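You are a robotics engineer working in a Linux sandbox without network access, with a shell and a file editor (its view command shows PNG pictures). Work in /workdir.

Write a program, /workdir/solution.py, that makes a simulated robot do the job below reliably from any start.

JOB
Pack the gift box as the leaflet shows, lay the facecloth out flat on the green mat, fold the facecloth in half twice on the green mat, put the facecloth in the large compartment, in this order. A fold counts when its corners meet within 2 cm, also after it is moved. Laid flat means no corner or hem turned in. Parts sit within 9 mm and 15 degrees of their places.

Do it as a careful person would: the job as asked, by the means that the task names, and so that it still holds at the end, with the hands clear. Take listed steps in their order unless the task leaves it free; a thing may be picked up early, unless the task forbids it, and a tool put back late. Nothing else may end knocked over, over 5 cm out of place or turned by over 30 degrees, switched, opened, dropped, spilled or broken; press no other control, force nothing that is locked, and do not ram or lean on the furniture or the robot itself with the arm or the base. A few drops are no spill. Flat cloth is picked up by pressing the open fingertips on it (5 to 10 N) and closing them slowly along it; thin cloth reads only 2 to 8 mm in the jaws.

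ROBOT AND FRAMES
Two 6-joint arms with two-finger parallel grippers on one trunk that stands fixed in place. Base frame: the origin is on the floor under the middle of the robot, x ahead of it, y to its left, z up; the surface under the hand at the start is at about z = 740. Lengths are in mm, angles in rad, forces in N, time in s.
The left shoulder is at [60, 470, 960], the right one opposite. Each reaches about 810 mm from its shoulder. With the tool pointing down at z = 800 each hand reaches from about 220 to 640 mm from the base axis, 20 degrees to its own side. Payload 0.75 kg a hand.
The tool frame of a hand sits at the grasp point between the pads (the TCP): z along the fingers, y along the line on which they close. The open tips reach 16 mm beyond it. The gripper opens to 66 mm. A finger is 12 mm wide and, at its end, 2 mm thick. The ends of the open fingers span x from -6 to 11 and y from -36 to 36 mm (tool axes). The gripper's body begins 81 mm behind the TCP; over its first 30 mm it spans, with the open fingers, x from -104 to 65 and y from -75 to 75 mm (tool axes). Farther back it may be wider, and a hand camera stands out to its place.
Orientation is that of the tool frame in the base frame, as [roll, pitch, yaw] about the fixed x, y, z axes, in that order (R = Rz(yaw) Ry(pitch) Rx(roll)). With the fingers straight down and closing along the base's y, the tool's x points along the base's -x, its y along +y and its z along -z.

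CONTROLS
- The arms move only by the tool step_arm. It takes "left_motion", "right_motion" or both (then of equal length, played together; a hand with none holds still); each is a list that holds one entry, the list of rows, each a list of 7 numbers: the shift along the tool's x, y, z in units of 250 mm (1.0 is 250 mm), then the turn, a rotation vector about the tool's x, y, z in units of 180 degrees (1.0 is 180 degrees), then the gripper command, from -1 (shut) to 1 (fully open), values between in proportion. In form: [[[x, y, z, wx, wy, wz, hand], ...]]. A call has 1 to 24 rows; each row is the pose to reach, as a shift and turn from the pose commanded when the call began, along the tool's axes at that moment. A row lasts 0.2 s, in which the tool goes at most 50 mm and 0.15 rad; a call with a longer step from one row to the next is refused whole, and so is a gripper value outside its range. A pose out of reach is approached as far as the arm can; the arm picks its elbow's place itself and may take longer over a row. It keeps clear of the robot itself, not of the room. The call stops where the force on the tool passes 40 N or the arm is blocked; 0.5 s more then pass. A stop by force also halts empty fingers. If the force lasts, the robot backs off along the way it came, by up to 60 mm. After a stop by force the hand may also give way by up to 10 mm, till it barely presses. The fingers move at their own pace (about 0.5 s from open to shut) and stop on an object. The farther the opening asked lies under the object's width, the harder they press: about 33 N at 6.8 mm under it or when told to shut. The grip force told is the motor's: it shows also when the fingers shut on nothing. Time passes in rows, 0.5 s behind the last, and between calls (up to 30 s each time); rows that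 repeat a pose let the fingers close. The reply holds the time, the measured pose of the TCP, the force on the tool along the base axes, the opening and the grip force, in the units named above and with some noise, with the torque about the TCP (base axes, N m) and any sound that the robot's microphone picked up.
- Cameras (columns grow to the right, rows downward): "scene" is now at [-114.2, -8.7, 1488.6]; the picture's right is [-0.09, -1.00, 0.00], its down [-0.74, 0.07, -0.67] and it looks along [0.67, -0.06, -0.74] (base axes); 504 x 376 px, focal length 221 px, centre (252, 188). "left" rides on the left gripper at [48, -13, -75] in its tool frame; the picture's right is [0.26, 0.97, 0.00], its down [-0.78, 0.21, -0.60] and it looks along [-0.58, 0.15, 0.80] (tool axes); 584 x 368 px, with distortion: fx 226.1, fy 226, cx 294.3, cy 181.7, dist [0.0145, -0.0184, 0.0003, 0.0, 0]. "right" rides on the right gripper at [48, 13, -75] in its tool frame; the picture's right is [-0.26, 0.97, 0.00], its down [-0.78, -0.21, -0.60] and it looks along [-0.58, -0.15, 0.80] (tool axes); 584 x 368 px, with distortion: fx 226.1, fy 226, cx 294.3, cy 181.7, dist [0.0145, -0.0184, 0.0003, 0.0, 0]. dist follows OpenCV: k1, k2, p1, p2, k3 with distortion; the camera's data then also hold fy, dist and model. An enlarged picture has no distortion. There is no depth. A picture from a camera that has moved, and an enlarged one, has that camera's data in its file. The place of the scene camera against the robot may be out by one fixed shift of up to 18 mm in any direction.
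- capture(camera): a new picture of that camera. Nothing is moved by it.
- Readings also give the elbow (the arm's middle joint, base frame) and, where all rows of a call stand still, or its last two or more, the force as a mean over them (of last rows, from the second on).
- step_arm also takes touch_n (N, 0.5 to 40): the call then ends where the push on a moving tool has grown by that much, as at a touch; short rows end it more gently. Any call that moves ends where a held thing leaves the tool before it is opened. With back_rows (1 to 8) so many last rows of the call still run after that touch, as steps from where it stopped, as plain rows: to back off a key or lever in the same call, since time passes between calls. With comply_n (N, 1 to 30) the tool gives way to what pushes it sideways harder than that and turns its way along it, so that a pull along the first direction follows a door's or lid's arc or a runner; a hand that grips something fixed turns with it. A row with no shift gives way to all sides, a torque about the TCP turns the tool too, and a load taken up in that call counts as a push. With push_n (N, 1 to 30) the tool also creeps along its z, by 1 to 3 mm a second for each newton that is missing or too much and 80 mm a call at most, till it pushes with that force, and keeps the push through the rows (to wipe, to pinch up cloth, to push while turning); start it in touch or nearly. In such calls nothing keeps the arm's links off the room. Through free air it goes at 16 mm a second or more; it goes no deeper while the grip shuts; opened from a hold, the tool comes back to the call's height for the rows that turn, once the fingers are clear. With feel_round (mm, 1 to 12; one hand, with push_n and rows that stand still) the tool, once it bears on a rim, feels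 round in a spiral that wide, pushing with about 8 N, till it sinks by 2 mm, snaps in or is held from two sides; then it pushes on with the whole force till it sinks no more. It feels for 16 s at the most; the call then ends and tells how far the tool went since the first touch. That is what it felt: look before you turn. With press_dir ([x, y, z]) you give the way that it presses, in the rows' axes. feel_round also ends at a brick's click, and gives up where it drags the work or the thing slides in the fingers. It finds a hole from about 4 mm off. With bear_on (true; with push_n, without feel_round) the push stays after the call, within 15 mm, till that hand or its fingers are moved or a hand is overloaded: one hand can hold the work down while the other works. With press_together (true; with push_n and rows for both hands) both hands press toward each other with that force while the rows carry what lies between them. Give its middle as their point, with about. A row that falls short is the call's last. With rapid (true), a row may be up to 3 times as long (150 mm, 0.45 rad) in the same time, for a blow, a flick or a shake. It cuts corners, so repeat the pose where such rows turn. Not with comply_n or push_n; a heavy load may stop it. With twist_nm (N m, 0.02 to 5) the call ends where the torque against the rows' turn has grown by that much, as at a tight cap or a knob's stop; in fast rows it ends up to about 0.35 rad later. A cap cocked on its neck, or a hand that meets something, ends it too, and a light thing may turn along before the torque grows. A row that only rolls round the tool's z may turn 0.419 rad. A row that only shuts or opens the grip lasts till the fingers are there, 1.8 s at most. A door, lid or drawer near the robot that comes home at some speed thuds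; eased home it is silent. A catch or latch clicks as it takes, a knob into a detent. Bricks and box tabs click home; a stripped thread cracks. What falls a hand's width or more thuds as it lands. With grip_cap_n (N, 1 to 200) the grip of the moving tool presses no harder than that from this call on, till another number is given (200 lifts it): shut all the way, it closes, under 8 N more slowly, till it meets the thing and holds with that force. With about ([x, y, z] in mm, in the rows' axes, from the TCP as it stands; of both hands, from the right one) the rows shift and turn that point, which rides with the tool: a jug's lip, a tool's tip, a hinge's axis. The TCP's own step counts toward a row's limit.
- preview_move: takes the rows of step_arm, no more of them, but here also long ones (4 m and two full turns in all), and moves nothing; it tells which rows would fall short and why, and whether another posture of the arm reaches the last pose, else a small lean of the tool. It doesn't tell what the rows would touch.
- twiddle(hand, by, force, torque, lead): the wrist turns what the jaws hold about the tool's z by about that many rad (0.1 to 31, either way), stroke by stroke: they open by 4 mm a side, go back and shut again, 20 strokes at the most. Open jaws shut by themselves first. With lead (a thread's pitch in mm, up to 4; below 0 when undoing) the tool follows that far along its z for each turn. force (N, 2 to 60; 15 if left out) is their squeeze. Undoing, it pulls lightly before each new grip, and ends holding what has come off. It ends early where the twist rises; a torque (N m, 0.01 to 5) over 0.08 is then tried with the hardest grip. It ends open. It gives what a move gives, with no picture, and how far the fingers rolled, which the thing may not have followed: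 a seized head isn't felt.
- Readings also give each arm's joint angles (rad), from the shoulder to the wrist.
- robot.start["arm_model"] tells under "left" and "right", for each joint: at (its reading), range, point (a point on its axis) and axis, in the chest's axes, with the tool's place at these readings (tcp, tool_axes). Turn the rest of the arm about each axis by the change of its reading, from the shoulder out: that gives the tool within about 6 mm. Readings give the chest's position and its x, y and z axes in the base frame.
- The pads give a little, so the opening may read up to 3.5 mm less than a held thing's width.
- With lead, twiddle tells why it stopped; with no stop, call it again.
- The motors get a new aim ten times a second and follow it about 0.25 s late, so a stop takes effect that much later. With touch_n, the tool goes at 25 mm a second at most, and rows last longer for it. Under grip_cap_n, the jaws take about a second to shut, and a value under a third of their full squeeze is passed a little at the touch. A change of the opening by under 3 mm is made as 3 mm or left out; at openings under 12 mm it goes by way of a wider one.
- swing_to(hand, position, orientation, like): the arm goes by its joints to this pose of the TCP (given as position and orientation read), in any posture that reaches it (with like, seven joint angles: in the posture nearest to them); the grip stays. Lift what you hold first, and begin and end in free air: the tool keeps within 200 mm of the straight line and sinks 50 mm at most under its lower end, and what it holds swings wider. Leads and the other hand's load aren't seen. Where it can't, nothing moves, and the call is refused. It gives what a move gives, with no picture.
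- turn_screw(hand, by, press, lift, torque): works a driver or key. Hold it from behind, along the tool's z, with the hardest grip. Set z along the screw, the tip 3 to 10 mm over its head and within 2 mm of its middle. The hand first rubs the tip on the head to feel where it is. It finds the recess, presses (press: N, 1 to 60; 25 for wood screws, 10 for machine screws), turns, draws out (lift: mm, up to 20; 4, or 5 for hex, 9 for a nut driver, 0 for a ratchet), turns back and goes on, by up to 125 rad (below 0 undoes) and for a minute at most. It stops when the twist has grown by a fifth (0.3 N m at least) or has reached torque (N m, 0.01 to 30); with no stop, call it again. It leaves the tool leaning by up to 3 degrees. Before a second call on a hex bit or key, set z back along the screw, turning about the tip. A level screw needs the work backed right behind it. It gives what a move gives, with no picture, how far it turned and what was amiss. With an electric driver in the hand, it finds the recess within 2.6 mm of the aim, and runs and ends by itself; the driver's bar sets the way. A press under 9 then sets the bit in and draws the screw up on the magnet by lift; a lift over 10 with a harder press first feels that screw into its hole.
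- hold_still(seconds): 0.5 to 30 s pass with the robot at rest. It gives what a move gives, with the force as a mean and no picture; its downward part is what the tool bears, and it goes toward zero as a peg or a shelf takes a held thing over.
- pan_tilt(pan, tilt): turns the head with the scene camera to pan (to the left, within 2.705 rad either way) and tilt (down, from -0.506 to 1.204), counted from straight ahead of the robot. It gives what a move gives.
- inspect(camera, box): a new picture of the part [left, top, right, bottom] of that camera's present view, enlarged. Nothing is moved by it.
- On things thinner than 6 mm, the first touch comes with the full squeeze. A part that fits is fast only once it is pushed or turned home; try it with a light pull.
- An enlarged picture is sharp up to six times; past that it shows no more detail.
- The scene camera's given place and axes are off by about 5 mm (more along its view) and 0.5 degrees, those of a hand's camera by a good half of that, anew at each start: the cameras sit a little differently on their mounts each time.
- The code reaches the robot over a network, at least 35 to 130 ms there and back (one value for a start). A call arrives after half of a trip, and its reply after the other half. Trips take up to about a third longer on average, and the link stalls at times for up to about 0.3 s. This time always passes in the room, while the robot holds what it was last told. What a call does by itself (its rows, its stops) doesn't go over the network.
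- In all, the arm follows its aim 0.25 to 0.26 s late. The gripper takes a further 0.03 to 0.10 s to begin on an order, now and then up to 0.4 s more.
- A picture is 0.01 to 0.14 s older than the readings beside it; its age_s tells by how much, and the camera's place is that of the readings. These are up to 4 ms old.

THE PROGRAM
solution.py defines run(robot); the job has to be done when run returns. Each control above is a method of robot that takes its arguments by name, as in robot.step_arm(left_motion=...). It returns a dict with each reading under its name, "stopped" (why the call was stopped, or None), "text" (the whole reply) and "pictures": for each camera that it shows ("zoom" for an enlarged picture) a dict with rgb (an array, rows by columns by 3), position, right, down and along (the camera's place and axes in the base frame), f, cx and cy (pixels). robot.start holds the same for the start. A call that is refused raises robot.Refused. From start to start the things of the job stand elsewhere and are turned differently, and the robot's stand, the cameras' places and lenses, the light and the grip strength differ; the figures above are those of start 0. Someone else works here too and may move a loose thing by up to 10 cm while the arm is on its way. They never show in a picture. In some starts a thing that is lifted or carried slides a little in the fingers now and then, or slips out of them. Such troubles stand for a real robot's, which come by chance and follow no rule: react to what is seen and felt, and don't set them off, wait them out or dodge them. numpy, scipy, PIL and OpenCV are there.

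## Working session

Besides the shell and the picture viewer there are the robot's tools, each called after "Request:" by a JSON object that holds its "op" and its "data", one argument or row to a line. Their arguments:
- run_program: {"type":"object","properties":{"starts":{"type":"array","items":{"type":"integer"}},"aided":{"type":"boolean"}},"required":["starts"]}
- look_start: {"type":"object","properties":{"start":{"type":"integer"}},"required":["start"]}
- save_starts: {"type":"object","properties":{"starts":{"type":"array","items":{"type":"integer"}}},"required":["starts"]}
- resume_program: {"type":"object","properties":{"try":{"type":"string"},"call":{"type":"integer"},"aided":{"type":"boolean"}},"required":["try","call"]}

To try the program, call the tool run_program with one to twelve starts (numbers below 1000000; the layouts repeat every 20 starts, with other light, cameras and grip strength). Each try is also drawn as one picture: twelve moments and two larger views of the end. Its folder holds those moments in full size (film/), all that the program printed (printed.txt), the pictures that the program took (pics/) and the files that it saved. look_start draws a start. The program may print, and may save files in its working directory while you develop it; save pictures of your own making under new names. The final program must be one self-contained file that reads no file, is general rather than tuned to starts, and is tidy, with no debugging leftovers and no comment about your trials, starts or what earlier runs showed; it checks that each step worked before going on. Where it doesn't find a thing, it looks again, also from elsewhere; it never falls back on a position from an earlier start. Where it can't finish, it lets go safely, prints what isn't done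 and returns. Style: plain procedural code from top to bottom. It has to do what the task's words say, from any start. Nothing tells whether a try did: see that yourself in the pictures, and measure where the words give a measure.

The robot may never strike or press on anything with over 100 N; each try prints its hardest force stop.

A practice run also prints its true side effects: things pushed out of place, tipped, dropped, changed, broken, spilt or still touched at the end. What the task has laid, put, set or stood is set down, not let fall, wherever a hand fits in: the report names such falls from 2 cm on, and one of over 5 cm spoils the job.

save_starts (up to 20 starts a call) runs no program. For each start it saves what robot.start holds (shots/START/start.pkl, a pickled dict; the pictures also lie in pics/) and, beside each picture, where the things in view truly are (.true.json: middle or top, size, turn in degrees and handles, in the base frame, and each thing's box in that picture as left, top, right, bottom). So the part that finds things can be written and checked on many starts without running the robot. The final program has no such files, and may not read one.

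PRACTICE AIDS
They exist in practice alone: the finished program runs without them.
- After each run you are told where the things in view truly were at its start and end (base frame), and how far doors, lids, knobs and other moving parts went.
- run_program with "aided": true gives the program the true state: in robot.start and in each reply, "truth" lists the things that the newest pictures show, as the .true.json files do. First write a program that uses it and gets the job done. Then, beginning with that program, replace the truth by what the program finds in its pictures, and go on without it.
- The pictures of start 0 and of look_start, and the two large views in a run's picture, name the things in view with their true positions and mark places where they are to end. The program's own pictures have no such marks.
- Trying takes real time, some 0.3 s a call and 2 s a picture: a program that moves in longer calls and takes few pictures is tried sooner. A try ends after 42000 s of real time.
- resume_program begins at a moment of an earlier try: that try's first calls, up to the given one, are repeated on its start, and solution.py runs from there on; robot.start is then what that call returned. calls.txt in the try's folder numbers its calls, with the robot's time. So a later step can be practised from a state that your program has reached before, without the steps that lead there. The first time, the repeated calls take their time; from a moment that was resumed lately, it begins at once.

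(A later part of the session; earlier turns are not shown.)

```bash
cd /workdir/dev; cat m4_goods.py
```

```text
# ---------------------------------------------------------------- packing the goods

PAD = 8.0                                   # the middle of a grip lies this far beyond the TCP
CARTON_GRIP = 12.0                          # N
RIM = BOX_TOP - BOX_FLOOR


def finger_skin(width):
    """Points on the backs of both fingers, in the tool frame."""
    knots = vec(*[(z, *xs, thick) for z, xs, thick in FINGER[::-1]])
    points = []
    for z in np.linspace(knots[0, 0], TIP, 15):
        low, high, thick = (np.interp(z, knots[:, 0], knots[:, k]) for k in (1, 2, 3))
        points += [(x, side * (width / 2 + y), z) for x in (low, (low + high) / 2, high) for y in (thick / 2, thick) for side in (-1, 1)]
    return np.array(points)


def clearance(points, without=None):
    """How near these points come to the box's walls and cells, and to every good but one."""
    local = seen_from('box', points) - (0, 0, TABLE)
    inside = -distance_to_block(local - (-67.5, 0, 0), vec(97, BOX_WIDE - WALL, 500))
    gaps = [np.maximum(distance_to_block(local, vec(BOX_LONG, BOX_WIDE, BOX_TOP - TABLE)), inside)]
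    gaps += [distance_to_good(name, place, points) for name, place in S['goods'].items() if name != without]
    return min(gap.min() for gap in gaps)


def grip_frame(name, side, lean, depth):
    """The tool's frame in a good's frame: closing across this side (0 or 1), leaning, so deep under the top."""
    turn = rot_z(np.pi / 2 * (1 - side)) @ rot_y(-np.radians(lean)) @ DOWN
    return frame(turn, (GOODS[name]['size'][2] / 2 - depth) * UP - PAD * turn[:, 2])


def grip_cost(name, tool, width, lift):
    """What speaks against the right hand's coming down by `lift` to this tool frame, with its fingers so far apart."""
    pose = frame_pose('right', tool)
    if not all(reachable('right', shifted(pose, z * UP)) for z in (-3, lift)):
        return np.inf
    skins = carry(tool, finger_skin(width)), carry(tool, S['skin']['right'])
    fingers, body = (min(clearance(points, name), points[:, 2].min() - TABLE) for points in skins)
    if fingers < 0.5 or body < 3:
        return np.inf
    q = joints_for('right', pose)
    return 8 * max(0, 7 - fingers) + 2 * max(0, 18 - body) + 5 * abs(q[5]) + 8 * abs(q[3]) + 60 * max(0, 0.75 - q[2])


def hides_foot(name, goal, grip):
    """Whether the gripper's body would hide the foot of a good above this goal from the head camera."""
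    foot = carry(goal, (0, 0, -GOODS[name]['size'][2] / 2))
    sight = foot + np.arange(60, 300, 10)[:, None] * unit(S['whole']['scene']['frame'][:3, 3] - foot)
    return distance_to_block(carry(np.linalg.inv(goal @ grip), sight) - (-20, 0, -96), vec(85, 60, 15)).min() < 12


def turned(place, degrees):
    return place @ frame(rot_z(np.radians(degrees)), (0, 0, 0))


def travel_height(load=60.0):
    """The height at which the hand passes over everything, with this much hanging under it."""
    return max([good_corners(name, place)[:, 2].max() for name, place in S['goods'].items()] + [BOX_TOP]) + 25 + load


def rise(pose, height):
    """Waypoints straight up from the pose to this height, as far as the right arm's reach allows."""
    return [within_reach('right', shifted(pose, share * max(0, height - pose[2]) * UP)) for share in (0.33, 0.67, 1)]


def over_goal(goal, grip, height, back=0.0):
    """The hand pose that holds a good so high over the goal, and so far short of it."""
    return shifted(frame_pose('right', goal @ grip), height * UP - back * heading(S['box'][2]))


def carry_route(name, grip, start, goal):
    """The hand's way with a good from its place, over the other goods, to a spot short of the goal."""
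    height = travel_height(GOODS[name]['size'][2] / 2 + grip[2, 3])
    last = within_reach('right', over_goal(goal, grip, RIM + 30, 75 * (seen_from('box', goal[:3, 3])[0] > 0)))
    return rise(frame_pose('right', start @ grip), height) + rise(last, height)[-1:] + [last]


def route_is_reachable(route):
    poses = [a + share * (b - a) for a, b in zip(route, route[1:]) for share in np.linspace(0, 1, 9)]
    return all(joints_for('right', pose) is not None and reachable('right', within_reach('right', pose)) for pose in poses)


def plan_grip(name, goals):
    """The best way to take a good from where it is to one of the goals: (grip, start, goal, width), or None."""
    plans = []
    place = squared(name, S['goods'][name]) if is_can(name) else S['goods'][name]
    starts = [turned(place, angle) for angle in range(0, 360, 15 if is_can(name) else 180)]
    for side, lean, depth in itertools.product((1,) if is_can(name) else (0, 1), range(-72, 73, 6), (26, 20, 15)):
        grip, width = grip_frame(name, side, lean, depth), GOODS[name]['size'][side]
        if distance_to_good(name, np.eye(4), carry(grip, S['skin']['right'])).min() < 6:
            continue
        picks = [(grip_cost(name, start @ grip, min(66, width + 16), 45), k) for k, start in enumerate(starts) if abs((start @ grip)[2, 1]) < 0.25]
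        pick_cost, i = min(picks, default=(np.inf, 0))
        if pick_cost < np.inf:
            put_cost, j = min((grip_cost(name, goal @ grip, width + 5, RIM + 14) + 30 * hides_foot(name, goal, grip), k) for k, goal in enumerate(goals))
            plans.append((pick_cost + put_cost + abs(lean) / 3 + 1.5 * (26 - depth) + width / 3, grip, starts[i], goals[j], width))
    for cost, *plan in sorted(plans, key=lambda plan: plan[0]):
        if cost < np.inf and route_is_reachable(carry_route(name, *plan[:3])):
            return plan
    return None


def cell_goals(name):
    return [cell_frame(name, 90 + angle) for angle in range(0, 360, 15 if is_can(name) else 180)]


def spare_goals(name):
    """Places in the large compartment where a good can be stood to be gripped anew."""
    return [flat_frame(*in_box(-60, y, BOX_FLOOR + GOODS[name]['size'][2] / 2), yaw) for y in (-45, 0, 45) for yaw in range(0, 360, 30)]


def holds_good(width):
    return abs(opening('right') - width + 1) < 4 and S['reply']['right_finger_force'] > 4


def pick_up(name, grip, start, width, wary):
    """Hover over a good, see that it is still there, and grip it; returns its place, or None."""
    hover = within_reach('right', over_goal(start, grip, 50))
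    go('right', rise(hover, travel_height())[-1:] + [hover], 66, step=40, turn=7.5, rest=1)
    view = look('right')
    start = fit_resting(name, start, [view, *S['overview']])[0]
    score = edge_score(name, start[None], [view], [screens(view, name)], 1.5)[0]
    log('hover', name, round(score, 2), gap_text(name, start))  #D
    if score < (0.3 if wary else 0.15):
        del S['goods'][name]
        return None
    go('right', within_reach('right', over_goal(start, grip, 42)), min(66, width + 16))
    settle('right', within=1.5, tries=2)
    if not go('right', over_goal(start, grip, 0), step=12, rest=1) or tool_now('right')[2, 3] > S['aim']['right'][2] + 8:
        return None
    for _ in range(4):
        play({'right': [S['aim']['right']] * 5}, {'right': [0] * 5}, grip_cap_n=200 if is_can(name) else CARTON_GRIP)
        if S['reply']['right_finger_force'] > 7:
            break
    log('gripped', opening('right'), S['reply']['right_finger_force'])  #D
    return start if holds_good(width) else None


def grip_seen(name, grip):
    """Measure how the good lies in the hand, with the hand's camera and the head's; None if it is not seen there."""
    place = tool_now('right') @ np.linalg.inv(grip)
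    views = [look('right'), look_at(good_corners(name, place), 50)]
    views[1]['hand'] = [carry(tool_now('right'), part) for part in (*finger_points(opening('right')), *body_parts())]
    for doubt in (2, 6, 14):
        fitted, score = fit_good(name, place, views, np.r_[doubt, 1.5, doubt, np.radians([1, doubt, 1])], tool_now('right')[:3, :3])
        log('  seen', doubt, round(score, 2), fitted[:3, 3] - place[:3, 3], 'err', gap_text(name, fitted))  #D
        if score > 0.36:
            S['goods'][name] = fitted
            return np.linalg.inv(fitted) @ tool_now('right')
    return None


def set_down(name, grip, goal, width):
    """Line the held good up over the goal and lower it to the box's floor; True once it stands there."""
    for _ in range(3):
        for height in (RIM + 12, RIM + 5):
            before, grip = grip, grip_seen(name, grip)
            if grip is None or not holds_good(width):
                return False
            go('right', within_reach('right', over_goal(goal, grip, height)), step=15)
            settle('right', within=1, tries=2)
        go('right', over_goal(goal, grip, RIM - 12), step=6, rest=1)
        if tool_now('right')[2, 3] < S['aim']['right'][2] + 5:
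            go('right', over_goal(goal, grip, -1.5), step=8, rest=1)
            seen = grip_seen(name, grip)
            gap = (tool_now('right') @ np.linalg.inv(grip if seen is None else seen))[:3, 3] - goal[:3, 3]
            log('  down', gap, tool_now('right')[:3, 3] - S['aim']['right'][:3])  #D
            if norm(gap[:2]) < 8 and gap[2] < 6:
                return True
        go('right', within_reach('right', over_goal(goal, grip, RIM + 15)), step=10)
    return False


def let_good_go(width):
    """Open just enough to come free, and rise."""
    set_jaws({'right': min(66, width + 6)}, grip_cap_n=200)
    go('right', rise(S['aim']['right'], S['aim']['right'][2] + 60), step=15)


def lower_again(name, grip, place):
    """Take a good that is still in the hand back to a place, and lower it until it stands."""
    height = travel_height(GOODS[name]['size'][2] / 2 + grip[2, 3])
    go('right', rise(S['aim']['right'], height) + rise(over_goal(place, grip, 0), height)[::-1])
    go('right', over_goal(place, grip, -2), step=8, touch_n=10)
    S['goods'][name] = place


def move_good(name, wary):
    """One try at taking a good to its cell, or else to a spot from where it can be; True if it then stands in its cell."""
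    plan = plan_grip(name, cell_goals(name)) or plan_grip(name, spare_goals(name))
    if plan is None:
        raise RuntimeError(f'no way was found to grip the {name}')
    grip, start, goal, width = plan
    start = pick_up(name, grip, start, width, wary)
    if start is not None:
        route, box = carry_route(name, grip, start, goal), place_frame(S['box'])
        if go('right', route[0], step=15):
            go('right', route[1:], rest=1)
        if holds_good(width) and follow('box', look_at_box()):
            goal = place_frame(S['box']) @ np.linalg.inv(box) @ goal
            if grip_cost(name, goal @ grip, width + 5, RIM + 5) < np.inf and set_down(name, grip, goal, width):
                S['goods'][name] = goal
                let_good_go(width)
                view = look('right')
                park('right')
                return stands_in_cell(name, [view, look_at_box()])
        if holds_good(width):
            lower_again(name, grip, start)
    let_good_go(width + 10)
    return False


def pack_goods():
    """Put the goods into their cells in the leaflet's order, looking at all of them afresh before each try."""
    S['goods'], S['packed'] = {}, []
    for name in GOODS:
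        for attempt in range(10):
            if survey_goods(name, attempt % 2 == 1):
                near_cell = norm((S['goods'][name] - cell_frame(name))[:3, 3]) < 15
                if near_cell and stands_in_cell(name, S['overview'][:1]) or move_good(name, attempt == 0):
                    S['packed'].append(name)
                    break
        else:
            raise RuntimeError(f'the {name} is not in its cell')
```

```bash
cd /workdir/dev; cat m1_vision.py
```

```text
# ---------------------------------------------------------------- pictures

def told_camera(picture):
    u, _, vt = np.linalg.svd(np.stack([picture['right'], picture['down'], picture['along']], axis=1))
    return frame(u @ vt, picture['position'])


def camera_frame(view, errors=None):
    """Where the camera of a view truly was, given the calibrated errors of the head or of its arm."""
    name = view['name']
    if name == 'scene':
        errors = S['scene_error'] if errors is None else errors
        return frame(rot(errors[3:]) @ view['told'][:3, :3], view['told'][:3, 3] + errors[:3])
    errors = S['errors'][name] if errors is None else errors
    return true_tool(name, view['joints'], errors) @ frame(rot(errors[14:]), errors[11:14]) @ S['camera'][name]


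def make_view(name, picture):
    view = dict(name=name, rgb=picture['rgb'], told=told_camera(picture), dist=picture.get('dist'),
                focal=vec(picture['f'], picture.get('fy', picture['f'])), centre=vec(picture['cx'], picture['cy']) - 0.5)
    if name != 'scene':
        view['joints'] = model_joints(name, view['told'] @ np.linalg.inv(S['camera'][name]))
        view['width'] = opening(name)
    view['frame'] = camera_frame(view)
    return view


def look(name):
    S['whole'][name] = make_view(name, S['robot'].capture(camera=name)['pictures'][name])
    return S['whole'][name]


def look_at(points, margin=20.0, name='scene'):
    """An enlarged picture of these points and their surroundings."""
    whole = dict(S['whole'][name])
    if name != 'scene':
        whole['joints'] = read_joints(name)
    whole['frame'] = camera_frame(whole)
    points = np.atleast_2d(points)
    pixels = project(whole, points)
    pad = margin * whole['focal'][0] / norm(points.mean(0) - whole['frame'][:3, 3])
    size = vec(*whole['rgb'].shape[1::-1])
    box = [*np.clip(pixels.min(0) - pad, 0, size - 30), *np.clip(pixels.max(0) + pad, 30, size)]
    return make_view(name, S['robot'].inspect(camera=name, box=[int(round(edge)) for edge in box])['pictures']['zoom'])


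def project(view, points, camera=None):
    """Pixel coordinates of points; those behind the camera land far outside the picture."""
    camera = view['frame'] if camera is None else camera
    local = (np.asarray(points, float) - camera[:3, 3]) @ camera[:3, :3]
    flat = local[..., :2] / np.maximum(local[..., 2:], 1e-3)
    if view['dist'] is not None:
        k1, k2, p1, p2, k3 = view['dist']
        x, y = np.clip(flat[..., 0], -3, 3), np.clip(flat[..., 1], -3, 3)
        r2 = np.minimum(x * x + y * y, 2.8)
        gain = 1 + r2 * (k1 + r2 * (k2 + r2 * k3))
        flat = np.stack([x * gain + 2 * p1 * x * y + p2 * (r2 + 2 * x * x), y * gain + 2 * p2 * x * y + p1 * (r2 + 2 * y * y)], -1)
    return np.clip(flat * view['focal'] + view['centre'], -5000, 5000)


def sight_lines(view, pixels):
    """Unit directions from the camera through these pixels."""
    flat = (np.asarray(pixels, float) - view['centre']) / view['focal']
    if view['dist'] is not None:
        flat = cv2.undistortPoints(flat.reshape(-1, 1, 2), np.eye(3), np.array(view['dist'], float)).reshape(flat.shape)
    return unit(np.concatenate([flat, np.ones_like(flat[..., :1])], -1) @ view['frame'][:3, :3].T)


def on_level(view, pixels, z):
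    """Where the sight lines through these pixels meet the level z."""
    eye, lines = view['frame'][:3, 3], sight_lines(view, pixels)
    return eye + lines * (z - eye[2]) / lines[..., 2:]


def sample(image, pixels):
    """The image at fractional pixels of any array shape; zero outside it."""
    flat = np.asarray(pixels, np.float32).reshape(-1, 2)
    padded = np.zeros((-(-len(flat) // 1024) * 1024, 2), np.float32)
    padded[:len(flat)] = flat
    values = cv2.remap(np.asarray(image, np.float32), padded.reshape(-1, 1024, 2), None, cv2.INTER_LINEAR)
    return values.reshape(len(padded), -1)[:len(flat)].reshape(np.shape(pixels)[:-1] + image.shape[2:])


def in_picture(view, pixels, border=2):
    return np.all((pixels > border) & (pixels < vec(*view['rgb'].shape[1::-1]) - 1 - border), axis=-1)


def level_grid(x_range, y_range, z, pitch):
    """Points of a level grid, indexed [x, y]."""
    x, y = np.meshgrid(np.arange(*x_range, pitch), np.arange(*y_range, pitch), indexing='ij')
    return np.stack([x, y, np.full_like(x, z, dtype=float)], -1)


def blur(image, sigma):
    return cv2.GaussianBlur(np.asarray(image, np.float32), (0, 0), sigma)


def along_segments(segments, pitch):
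    """Points along the segments, short of their ends, with the direction at each."""
    points, directions = [], []
    for a, b in np.array(segments, float):
        count = max(2, int(norm(b - a) / pitch))
        points += [a + (b - a) * (k + 0.5) / count for k in range(count)]
        directions += [unit(b - a)] * count
    return np.array(points), np.array(directions)


def cross_sections(view, image, points, directions, offsets):
    """The image across the model's edges: pixels, normals and one profile per point."""
    pixels = project(view, points)
    along = unit(project(view, points + directions) - pixels)
    normals = along[:, ::-1] * (-1, 1)
    across = pixels[:, None] + normals[:, None] * offsets[:, None]
    return pixels, normals, sum(sample(image, across + k * along[:, None]) for k in (-1.5, 0, 1.5)) / 3


def peaks(response, offsets, weights=1.0):
    """Offset and height of the best inner maximum in each row of the response."""
    inner = (response[:, 1:-1] >= response[:, :-2]) & (response[:, 1:-1] > response[:, 2:])
    best = ((response * weights)[:, 1:-1] * inner).argmax(1) + 1
    rows = np.arange(len(best))
    before, top, after = (response[rows, best + k] for k in (-1, 0, 1))
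    fraction = np.clip(0.5 * (before - after) / np.minimum(before - 2 * top + after, -1e-9), -1, 1)
    return offsets[best] + fraction * (offsets[1] - offsets[0]), top * inner[rows, best - 1]


def finger_points(width):
    """Corner points of the two fingers in the tool frame, at this opening."""
    shape = vec(*[(x, y + width / 2, z) for z, xs, thick in FINGER for x in xs for y in (0, thick)])
    return shape, shape * (1, -1, 1)


def body_parts(hand='right'):
    """Points on a gripper's camera, wrist and body, in the tool frame."""
    camera = carry(S['camera'][hand], np.concatenate([level_grid((-21, 22), (-21, 22), z, 14).reshape(-1, 3) for z in (0, -25)]))
    wrist = np.array([45 * heading(angle) - z * UP for angle in range(0, 360, 30) for z in (130, 160, 190, 220)])
    return camera, wrist, np.concatenate([level_grid((-104, 66), (-75, 76), z, 18.75).reshape(-1, 3) for z in (-81, -111)])


def hull_mask(view, points, grow=0, camera=None):
    mask = np.zeros(view['rgb'].shape[:2], np.uint8)
    outline = cv2.convexHull(np.round(project(view, points, camera) * 8).astype(np.int32))
    cv2.fillConvexPoly(mask, outline, 1, shift=3)
    if grow:
        cv2.polylines(mask, [outline], True, 1, 2 * grow, shift=3)
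    return mask > 0


def clear_of_fingers(view, margin=10):
    """The pixels that a hand camera's own fingers leave free."""
    clear = np.ones(view['rgb'].shape[:2], bool)
    if view['name'] != 'scene':
        for finger in finger_points(view['width']):
            clear &= ~hull_mask(view, finger, margin, camera_mount(view['name']))
    return clear


def log_colour(view, sigma=0.7):
    return np.log(blur(view['rgb'], sigma) + 8)


def greenness(view, sigma=0.7):
    """log(green / red): high on the mat, near zero on wood and cloth, low on the red box."""
    colour = log_colour(view, sigma)
    return colour[..., 1] - colour[..., 0]


def search_places(scorings, centre, reach, yaws, pitch=4.0):
    """Try a model at every place around `centre`; returns scores [yaw, x, y] and the places.

    A scoring is (view, image, model points, weights): the image is summed over the points.
    """
    count = int(reach / pitch)
    scores = np.zeros((len(yaws), 2 * count + 1, 2 * count + 1), np.float32)
    for view, image, points, weights in scorings:
        pad = int(np.hypot(points[:, 0], points[:, 1]).max() / pitch) + 2
        half = (count + pad + 0.5) * pitch
        for z in np.unique(points[:, 2]):
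            grid = level_grid(*[(c - half + pitch / 2, c + half) for c in centre[:2]], z, pitch)
            layer, chosen = sample(image, project(view, grid)), points[:, 2] == z
            for k, yaw in enumerate(yaws):
                cells = np.round(points[chosen] @ rot_z(np.radians(yaw)).T / pitch).astype(int) + pad
                for (i, j, _), weight in zip(cells, weights[chosen]):
                    scores[k] += weight * layer[i:i + 2 * count + 1, j:j + 2 * count + 1]
    offsets = np.arange(-count, count + 1) * pitch
    return scores, (np.asarray(yaws, float), centre[0] + offsets, centre[1] + offsets)


def best_place(scores, axes):
    k, i, j = np.unravel_index(scores.argmax(), scores.shape)
    return vec(axes[1][i], axes[2][j], axes[0][k]), float(scores[k, i, j])


def camera_mount(hand):
    errors = S['errors'][hand]
    return frame(rot(errors[14:]), errors[11:14]) @ S['camera'][hand]


def camera_pose(hand, eye, target, yaw, dip=17.0):
    """The hand pose that puts its camera at `eye`, with the target `dip` degrees off the fingers' line toward their gap."""
    mount, turn = camera_mount(hand)[:3, 3], rot_z(np.radians(yaw)) @ DOWN
    gaze, wanted = turn @ unit(vec(-np.tan(np.radians(dip)), -mount[1] / 91, 1)), unit(target - eye)
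    turn = rot(unit(np.cross(gaze, wanted)) * np.arccos(np.clip(gaze @ wanted, -1, 1))) @ turn
    return frame_pose(hand, frame(turn, eye - turn @ mount))


def free_margin(hand, pose, points):
    """By how many pixels the points would keep off the picture's edge and the open fingers."""
    view = dict(S['whole'][hand], width=66.0)
    if 'room' not in S['whole'][hand]:
        S['whole'][hand]['room'] = ndimage.distance_transform_edt(np.pad(clear_of_fingers(view, 4), 1))[1:-1, 1:-1]
    return float(sample(S['whole'][hand]['room'], project(view, points, pose_frame(pose) @ camera_mount(hand))).min())
```

```bash
cd /workdir/dev; cat m3_goodsee.py | sed -n 1,305p
```

```text
# ---------------------------------------------------------------- seeing the goods

GOODS = {                                   # in the leaflet's order; colours are (hue, its spread, least saturation)
    'squid can': dict(size=vec(52, 52, 88), cell=(132.5, 67.7), colour=(135, 27, 0.17)),
    'meat loaf can': dict(size=vec(52, 52, 88), cell=(132.5, 0), colour=(-112, 7, 0.65)),
    'bean can': dict(size=vec(52, 52, 88), cell=(132.5, -67.7), colour=(-157, 11, 0.68)),
    'soap pack': dict(size=vec(38, 56, 88), cell=(65, 76.1), colour=(-52, 28, 0.28)),
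    'candle pack': dict(size=vec(38, 56, 110), cell=(65, 25.4), colour=(52, 20, 0.15)),
    'coffee pack': dict(size=vec(38, 56, 90), cell=(65, -25.4), colour=(-143, 8, 0.5)),
    'biscuit pack': dict(size=vec(38, 56, 100), cell=(65, -76.1), colour=(-126, 9, 0.7))}
FINDING_ORDER = ('candle pack', 'soap pack', 'biscuit pack', 'meat loaf can', 'squid can', 'bean can', 'coffee pack')   # plainest colours first
WHITE = vec(-0.55, 0.15)                    # its tint, counted from the mat's
GROUND = TABLE + 3                          # goods stand on the table or on a board 6 mm thick
SEEN = 0.5                                  # the least score of a good that counts as found
END_FOR_END = np.diag([1.0, -1, -1, 1])
DICE = np.random.default_rng(0)


def is_can(name):
    return name.endswith(' can')


def cell_frame(name, turn=90.0):
    """The frame of a good that stands in its cell; a good's frame lies in its middle, with z toward its top."""
    return flat_frame(*in_box(*GOODS[name]['cell'], BOX_FLOOR + GOODS[name]['size'][2] / 2), S['box'][2] + turn)


def distance_to_block(local, half):
    beyond = abs(local) - half
    return np.linalg.norm(np.maximum(beyond, 0), axis=-1) + np.minimum(beyond.max(axis=-1), 0)


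def distance_to_good(name, place, points):
    """How far the points lie outside a good at this place; negative inside it."""
    local, half = (points - place[:3, 3]) @ place[:3, :3], GOODS[name]['size'] / 2
    if is_can(name):
        local, half = np.stack([np.hypot(local[..., 0], local[..., 1]), local[..., 2]], axis=-1), half[1:]
    return distance_to_block(local, half)


def good_corners(name, place):
    """Points that span a good at this place."""
    rim = [heading(angle)[:2] / 2 for angle in range(0, 360, 30)] if is_can(name) else list(itertools.product((-0.5, 0.5), repeat=2))
    return carry(place, vec(*[(x, y, z) for x, y in rim for z in (-0.5, 0.5)]) * GOODS[name]['size'])


def good_edges(name, distance):
    """A good's edges as rows of (point, direction, normal of one face, of the other); a can is seen from along its x."""
    half, axes, rows = GOODS[name]['size'] / 2, np.eye(3), []
    if is_can(name):
        graze = np.degrees(np.arccos(half[0] / max(distance, half[0])))
        rows += [(half[0] * heading(angle) + end * half[2] * UP, heading(angle + 90), heading(angle), end * UP)
                 for angle in range(0, 360, 12) for end in (-1, 1)]
        rows += [(half[0] * heading(side * graze) + z * UP, UP, axes[0], axes[0]) for side in (-1, 1) for z in np.linspace(-38, 38, 13)]
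    else:
        for k, u, v in itertools.product(range(3), (-1, 1), (-1, 1)):
            first, second = u * axes[k - 1], v * axes[k - 2]
            rows += [((first + second) * half + s * axes[k], axes[k], first, second)
                     for s in np.linspace(4 - half[k], half[k] - 4, int(half[k] / 3.3))]
    return np.array(rows).transpose(1, 0, 2)


def edge_field(view, sigma):
    """The picture's edges at an even contrast, as cosine and sine of twice their angle, spread over sigma pixels."""
    if ('edges', sigma) not in view:
        down, across = np.gradient(blur(view['rgb'], 0.8), axis=(0, 1))
        xx, yy, xy = (product.sum(axis=2) for product in (across * across, down * down, across * down))
        field = np.dstack([yy - xx, -2 * xy]) / (blur(xx + yy, 2.5) + 4)[..., None]
        view['edges', sigma] = blur(field, sigma) * np.hypot(sigma, 0.8) / 2.6
    return view['edges', sigma]


def label_colour(view, name):
    """From 0 to 1: how well each pixel has the colour of this good's label."""
    if name not in view:
        hue, spread, least = GOODS[name]['colour']
        a, b = np.moveaxis(tint(view) - WHITE, 2, 0)
        view[name] = np.exp(-(wrap(np.degrees(np.arctan2(b, a)) - hue) / spread) ** 2 / 2) * np.clip((np.hypot(a, b) - least) / 0.16 + 0.5, 0, 1)
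    return view[name]


def screens(view, name):
    """For each pixel, how far off (on the level) the hand or another good hides this one."""
    eye, nearest = view['frame'][:3, 3], np.where(clear_of_fingers(view, 4), 9999.0, 0.0)
    for other, place in S['goods'].items():
        if other != name:
            hidden = hull_mask(view, good_corners(other, place), 1)
            nearest[hidden] = np.minimum(nearest[hidden], norm((place[:3, 3] - eye)[:2]))
    for part in view.get('hand', ()):
        nearest[hull_mask(view, part, 2)] = 0
    return nearest


def in_sight(view, screen, places, points):
    """Pixels of these points of goods at the places, and whether nothing else hides them."""
    pixels, away = project(view, points), np.linalg.norm((places[:, :3, 3] - view['frame'][:3, 3])[:, None, :2], axis=-1)
    local = seen_from('box', points)
    sunk = (abs(local[..., 0] - 98) < 70) & (abs(local[..., 1]) < BOX_WIDE) & (local[..., 2] < BOX_TOP - 4)
    return pixels, in_picture(view, pixels) & (sample(screen, pixels) > away) & ~sunk


def spread_out(places, points):
    return points @ places[:, :3, :3].transpose(0, 2, 1) + places[:, None, :3, 3]


def edge_score(name, places, views, hiding, sigma):
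    """For each of many places: how well the good's visible edges would lie on edges of the views (about 0 to 1)."""
    total, count, places = 0, 0, places.copy()
    for view, screen in zip(views, hiding):
        aside = np.cross(places[:, :3, 2], view['frame'][:3, 3] - places[:, :3, 3])
        if is_can(name):
            places[:, :3, 1] = unit(aside)
            places[:, :3, 0] = np.cross(places[:, :3, 1], places[:, :3, 2])
        points, directions, first, second = good_edges(name, np.linalg.norm(aside, axis=1).mean())
        gaze = gaze_lines(view, places, points)
        pixels, seen = in_sight(view, screen, places, spread_out(places, points))
        seen &= np.maximum((gaze * first).sum(axis=-1), (gaze * second).sum(axis=-1)) > 0
        x, y = np.moveaxis(unit(project(view, spread_out(places, points + directions)) - pixels), 2, 0)
        field = sample(edge_field(view, sigma), pixels)
        total, count = total + ((field[..., 0] * (x * x - y * y) + field[..., 1] * 2 * x * y) * seen).sum(axis=1), count + seen.sum(axis=1)
    return total / (count + 15)


def good_faces(name):
    """Points on a good, the normals there, and whether the label's colour is expected: not on a can's ends or a pack's foot."""
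    if is_can(name):
        rows = [(heading(angle) / 2 + z * UP, heading(angle), 1) for angle in range(0, 360, 30) for z in (-0.3, -0.1, 0.1, 0.3)]
        rows += [(heading(angle) / 4 + end * UP / 2, end * UP, -1) for angle in range(0, 360, 60) for end in (-1, 1)]
    else:
        rows = [(heading(angle) / 2 + s * heading(angle + 90) + z * UP, heading(angle), 1 if z > -0.4 else -1)
                for angle in range(0, 360, 90) for s in (-0.35, 0, 0.35) for z in (-0.44, -0.2, 0, 0.2, 0.42)]
        rows += [(heading(angle) / 3 + UP / 2, UP, 1) for angle in range(0, 360, 45)]
    points, normals, signs = map(np.array, zip(*rows))
    return points * GOODS[name]['size'], normals, signs


def gaze_lines(view, places, points):
    """From these points of goods at the places to the camera, in the goods' own axes."""
    return np.einsum('nij,ni->nj', places[:, :3, :3], view['frame'][:3, 3] - places[:, :3, 3])[:, None] - points


def colour_score(name, places, views, hiding):
    """For each of many places: how much of the good's label would show its colour (about 0 to 1)."""
    points, normals, signs = good_faces(name)
    total = count = 0
    for view, screen in zip(views, hiding):
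        pixels, seen = in_sight(view, screen, places, spread_out(places, points))
        seen = seen * np.clip((unit(gaze_lines(view, places, points)) * normals).sum(axis=-1) * 2, 0, 1)
        total, count = total + (sample(label_colour(view, name), pixels) * seen) @ signs, count + seen @ (signs > 0)
    return total / (count + 3)


def fit_good(name, place, views, doubt, axes=np.eye(3)):
    """The place near this one at which the good's edges fit the views best, and that fit's score.

    `doubt` tells how far it may be shifted along, and turned about, each of the axes.
    """
    def places(changes):
        result = np.tile(place, (len(changes), 1, 1))
        result[:, :3, :3] = Rotation.from_rotvec(changes[:, 3:] * doubt[3:] @ axes.T).as_matrix() @ place[:3, :3]
        result[:, :3, 3] += changes[:, :3] * doubt[:3] @ axes.T
        return result

    hiding, best, scatter = [screens(view, name) for view in views], np.zeros(6), np.eye(6)
    for sigma in (4, 4, 2.5, 2.5, 2.5, 1.5, 1.5, 1.5, 0.8, 0.8, 0.8, 0.8):
        changes = DICE.multivariate_normal(best, scatter, 300)
        scores = edge_score(name, places(changes), views, hiding, sigma) - 0.006 * (changes ** 2).sum(axis=1)
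        elite = changes[np.argsort(-scores)[:25]]
        scatter = np.cov(elite.T) * 1.3 + np.outer(elite.mean(axis=0) - best, elite.mean(axis=0) - best) + 1e-4 * np.eye(6)
        best = elite.mean(axis=0)
    return places(best[None])[0], float(edge_score(name, places(best[None]), views, hiding, 1.5)[0])


def grounded(name, place):
    """The place, raised or lowered until the good's lowest point touches the ground."""
    return frame(place[:3, :3], place[:3, 3] + (GROUND - good_corners(name, place)[:, 2].min()) * UP)


def squared(name, place):
    """The nearest place at which the good stands or lies level."""
    axes = place[:3, :3].copy()
    if is_can(name) and abs(axes[2, 2]) < 0.7:
        axes[:, 1] = unit(np.cross(UP, axes[:, 2]))
        axes[:, 0] = np.cross(axes[:, 1], axes[:, 2])
    steepest = axes[:, abs(axes[2]).argmax()]
    return frame(rot(np.cross(steepest * np.sign(steepest[2]), UP)) @ axes, place[:3, 3])


def fit_resting(name, place, views):
    """Like fit_good, for a good that rests on the ground, most likely level; only several cameras can tell its height."""
    height_doubt = 3 * (len({view['name'] for view in views}) > 1)
    free, free_score = fit_good(name, grounded(name, place), views, np.r_[6, 6, height_doubt, np.radians([3, 3, 10])])
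    level, score = fit_good(name, grounded(name, squared(name, free)), views, np.r_[4, 4, height_doubt, 0, 0, np.radians(4)])
    return (level, score) if score > free_score - 0.1 else (free, free_score)


def resting_places(name, spots, lying):
    """The good at each of these spots on the table, in every turn: upright, or lying on a side."""
    size = GOODS[name]['size']
    ways = [(np.eye(3), size[2], (0,) if is_can(name) else range(0, 180, 15))]
    if lying:
        ways = [(rot_y(np.pi / 2) @ rot_z(np.pi / 2 * k), size[k], range(0, 360, 15)) for k in range(1 if is_can(name) else 2)]
    turns = np.array([frame(rot_z(np.radians(yaw)) @ turn, (GROUND + height / 2) * UP) for turn, height, yaws in ways for yaw in yaws])
    places = np.repeat(turns[None], len(spots), axis=0)
    places[..., :2, 3] = spots[:, None, :2]
    return places.reshape(-1, 4, 4)


def resting_score(name, places, edges, views):
    """How well edges and colours together speak for the good at these places; upright ones are likelier."""
    return edges + 0.8 * colour_score(name, places, views, [screens(view, name) for view in views]) - 0.15 * (places[:, 2, 2] < 0.5)


def find_good(name, views, spots):
    """Search the spots for a good, by its colour and then by its edges: (place, score)."""
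    hiding, found = [screens(view, name) for view in views], []
    for other, place in S['goods'].items():
        spots = spots[distance_to_good(other, place, spots + 20 * UP) > 14] if other != name else spots
    for lying in (False, True):
        hints = sum(sample(blur(label_colour(view, name), 7), project(view, spots + (30 if lying else 45) * UP)) for view in views)
        places = resting_places(name, spots[np.argsort(-hints)[:220 if lying else 500]], lying)
        colours = colour_score(name, places, views, hiding)
        chosen = np.argsort(-colours)[:2500]
        places, scores = places[chosen], 0.8 * colours[chosen] + edge_score(name, places[chosen], views, hiding, 4)
        for _ in range(2):
            rough = places[scores.argmax()]
            scores[(np.linalg.norm(places[:, :3, 3] - rough[:3, 3], axis=1) < 12) & (abs(places[:, :3, 1] @ rough[:3, 1]) > 0.9)] = -1
            place, edges = fit_resting(name, rough, views)
            ends = np.array([place, place @ END_FOR_END][:1 + lying])
            found += zip(resting_score(name, ends, edges, views), ends)
    return max(found, key=lambda option: option[0])[::-1]


def goods_region():
    """The corners of the space beside the box in which the goods are looked for."""
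    return np.array([in_box(x, y, z) for x in (-190, 190) for y in (-115, -480) for z in (TABLE, TABLE + 110)])


def table_spots(x_range, y_range):
    return carry(place_frame(S['box']), level_grid(x_range, y_range, TABLE, 5).reshape(-1, 3))


def sort_cans(names, views):
    """Cans are alike in shape: give these their names by the colours of all of them together."""
    places = [S['goods'][name] for name in names]
    hiding = [[screens(view, name) for view in views] for name in names]
    scores = [[colour_score(name, place[None], views, hidden)[0] for place, hidden in zip(places, hiding)] for name in names]
    order = max(itertools.permutations(range(len(names))), key=lambda order: sum(row[k] for row, k in zip(scores, order)))
    S['goods'].update({name: places[k] for name, k in zip(names, order)})


def other_views():
    """Pictures of the goods and the box from the right hand, for what the head camera does not find."""
    views = []
    for eye, target, yaw in (((-170, -470), (0, -290), 40), ((-230, -190), (20, -290), -20), ((-170, -200), (20, 0), 45)):
        pose = camera_pose('right', in_box(*eye, TABLE + 360), in_box(*target, TABLE + 40), yaw, 24)
        go('right', within_reach('right', pose), 66, step=40, turn=7.5, rest=2)
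        views.append(look('right'))
    park('right')
    return views


def survey_goods(wanted, thorough):
    """With the arms out of the way, bring the places of the box and the loose goods up to date; True if the wanted one is seen."""
    park('right')
    views = S['overview'] = [look_at_box(), look_at(goods_region(), 0)]
    if not follow('box', views[0]):
        raise RuntimeError('the gift box was not found again')
    S['goods'].update({name: cell_frame(name) for name in S['packed']})
    if thorough:
        views = views + other_views()
    loose, before = [name for name in FINDING_ORDER if name not in S['packed']], dict(S['goods'])
    scores = dict.fromkeys(loose, 0.0)
    for wide in (False, False, True):
        for name in loose:
            if name in S['goods']:
                S['goods'][name], edges = fit_resting(name, S['goods'][name], views)
                scores[name] = resting_score(name, S['goods'][name][None], edges, views)[0]
                log(' fit', name, round(scores[name], 2), gap_text(name, S['goods'][name]))  #D
                if scores[name] < SEEN:
                    del S['goods'][name]
        doubtful = [name for name in loose if scores[name] < (SEEN if wide else 0.7 if is_can(name) else 0.9)]
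        if wide and doubtful and not thorough:
            views = views + other_views()
        for name in doubtful:
            place, score = find_good(name, views, table_spots((-200, 260), (-560, 180)) if wide else table_spots((-200, 200), (-500, -120)))
            log(' find', name, round(score, 2), gap_text(name, place))  #D
            if score > max(SEEN, scores[name] + 0.05):
                toppled = is_can(name) and name in before and abs(place[2, 2]) < 0.5 < before[name][2, 2]
                backward = toppled and (place - before[name])[:3, 3] @ place[:3, 2] < 0      # it falls with its top away
                S['goods'][name], scores[name] = place @ END_FOR_END if backward else place, score
        sort_cans([name for name in doubtful if is_can(name) and name in S['goods']], views)
        if not doubtful:
            break
    return wanted in S['goods']


def stands_in_cell(name, views):
    """Whether the views show the good upright on the floor of its cell."""
    cell = cell_frame(name)
    place, score = fit_good(name, cell, views, np.r_[3, 3, 2, np.radians([1.5, 1.5, 3])])
    log(' placed', name, round(score, 2), gap_text(name, place), 'cell', gap_text(name, cell))  #D
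    return score > 0.27 and norm(place[:3, 3] - cell[:3, 3]) < 9 and np.trace(place[:3, :3].T @ cell[:3, :3]) > 1 + 2 * np.cos(np.radians(14))
```

```bash
cd /workdir; ls -d runs/050* tries/050* 2>/dev/null | head -3; ls; for d in $(ls -d */050_* 2>/dev/null); do echo $d $(tail -1 $d/calls.txt | cut -c1-80); done
```

```text
runs/050_start0
runs/050_start11
runs/050_start13
__pycache__
dev
pics
runs
shots
solution.py
start0
v
runs/050_start0 899 1587.9 s inspect
runs/050_start11 283 596.5 s step_arm
runs/050_start13 1080 1879.2 s inspect
runs/050_start15 1096 1818.2 s inspect
runs/050_start16 1026 1837.6 s inspect
runs/050_start17 989 1746.0 s inspect
runs/050_start19 916 1667.4 s inspect
runs/050_start2 997 1811.3 s inspect
runs/050_start3 999 1799.5 s inspect
runs/050_start4 968 1572.2 s inspect
runs/050_start6 917 1503.4 s inspect
runs/050_start7 1020 1785.8 s inspect
```

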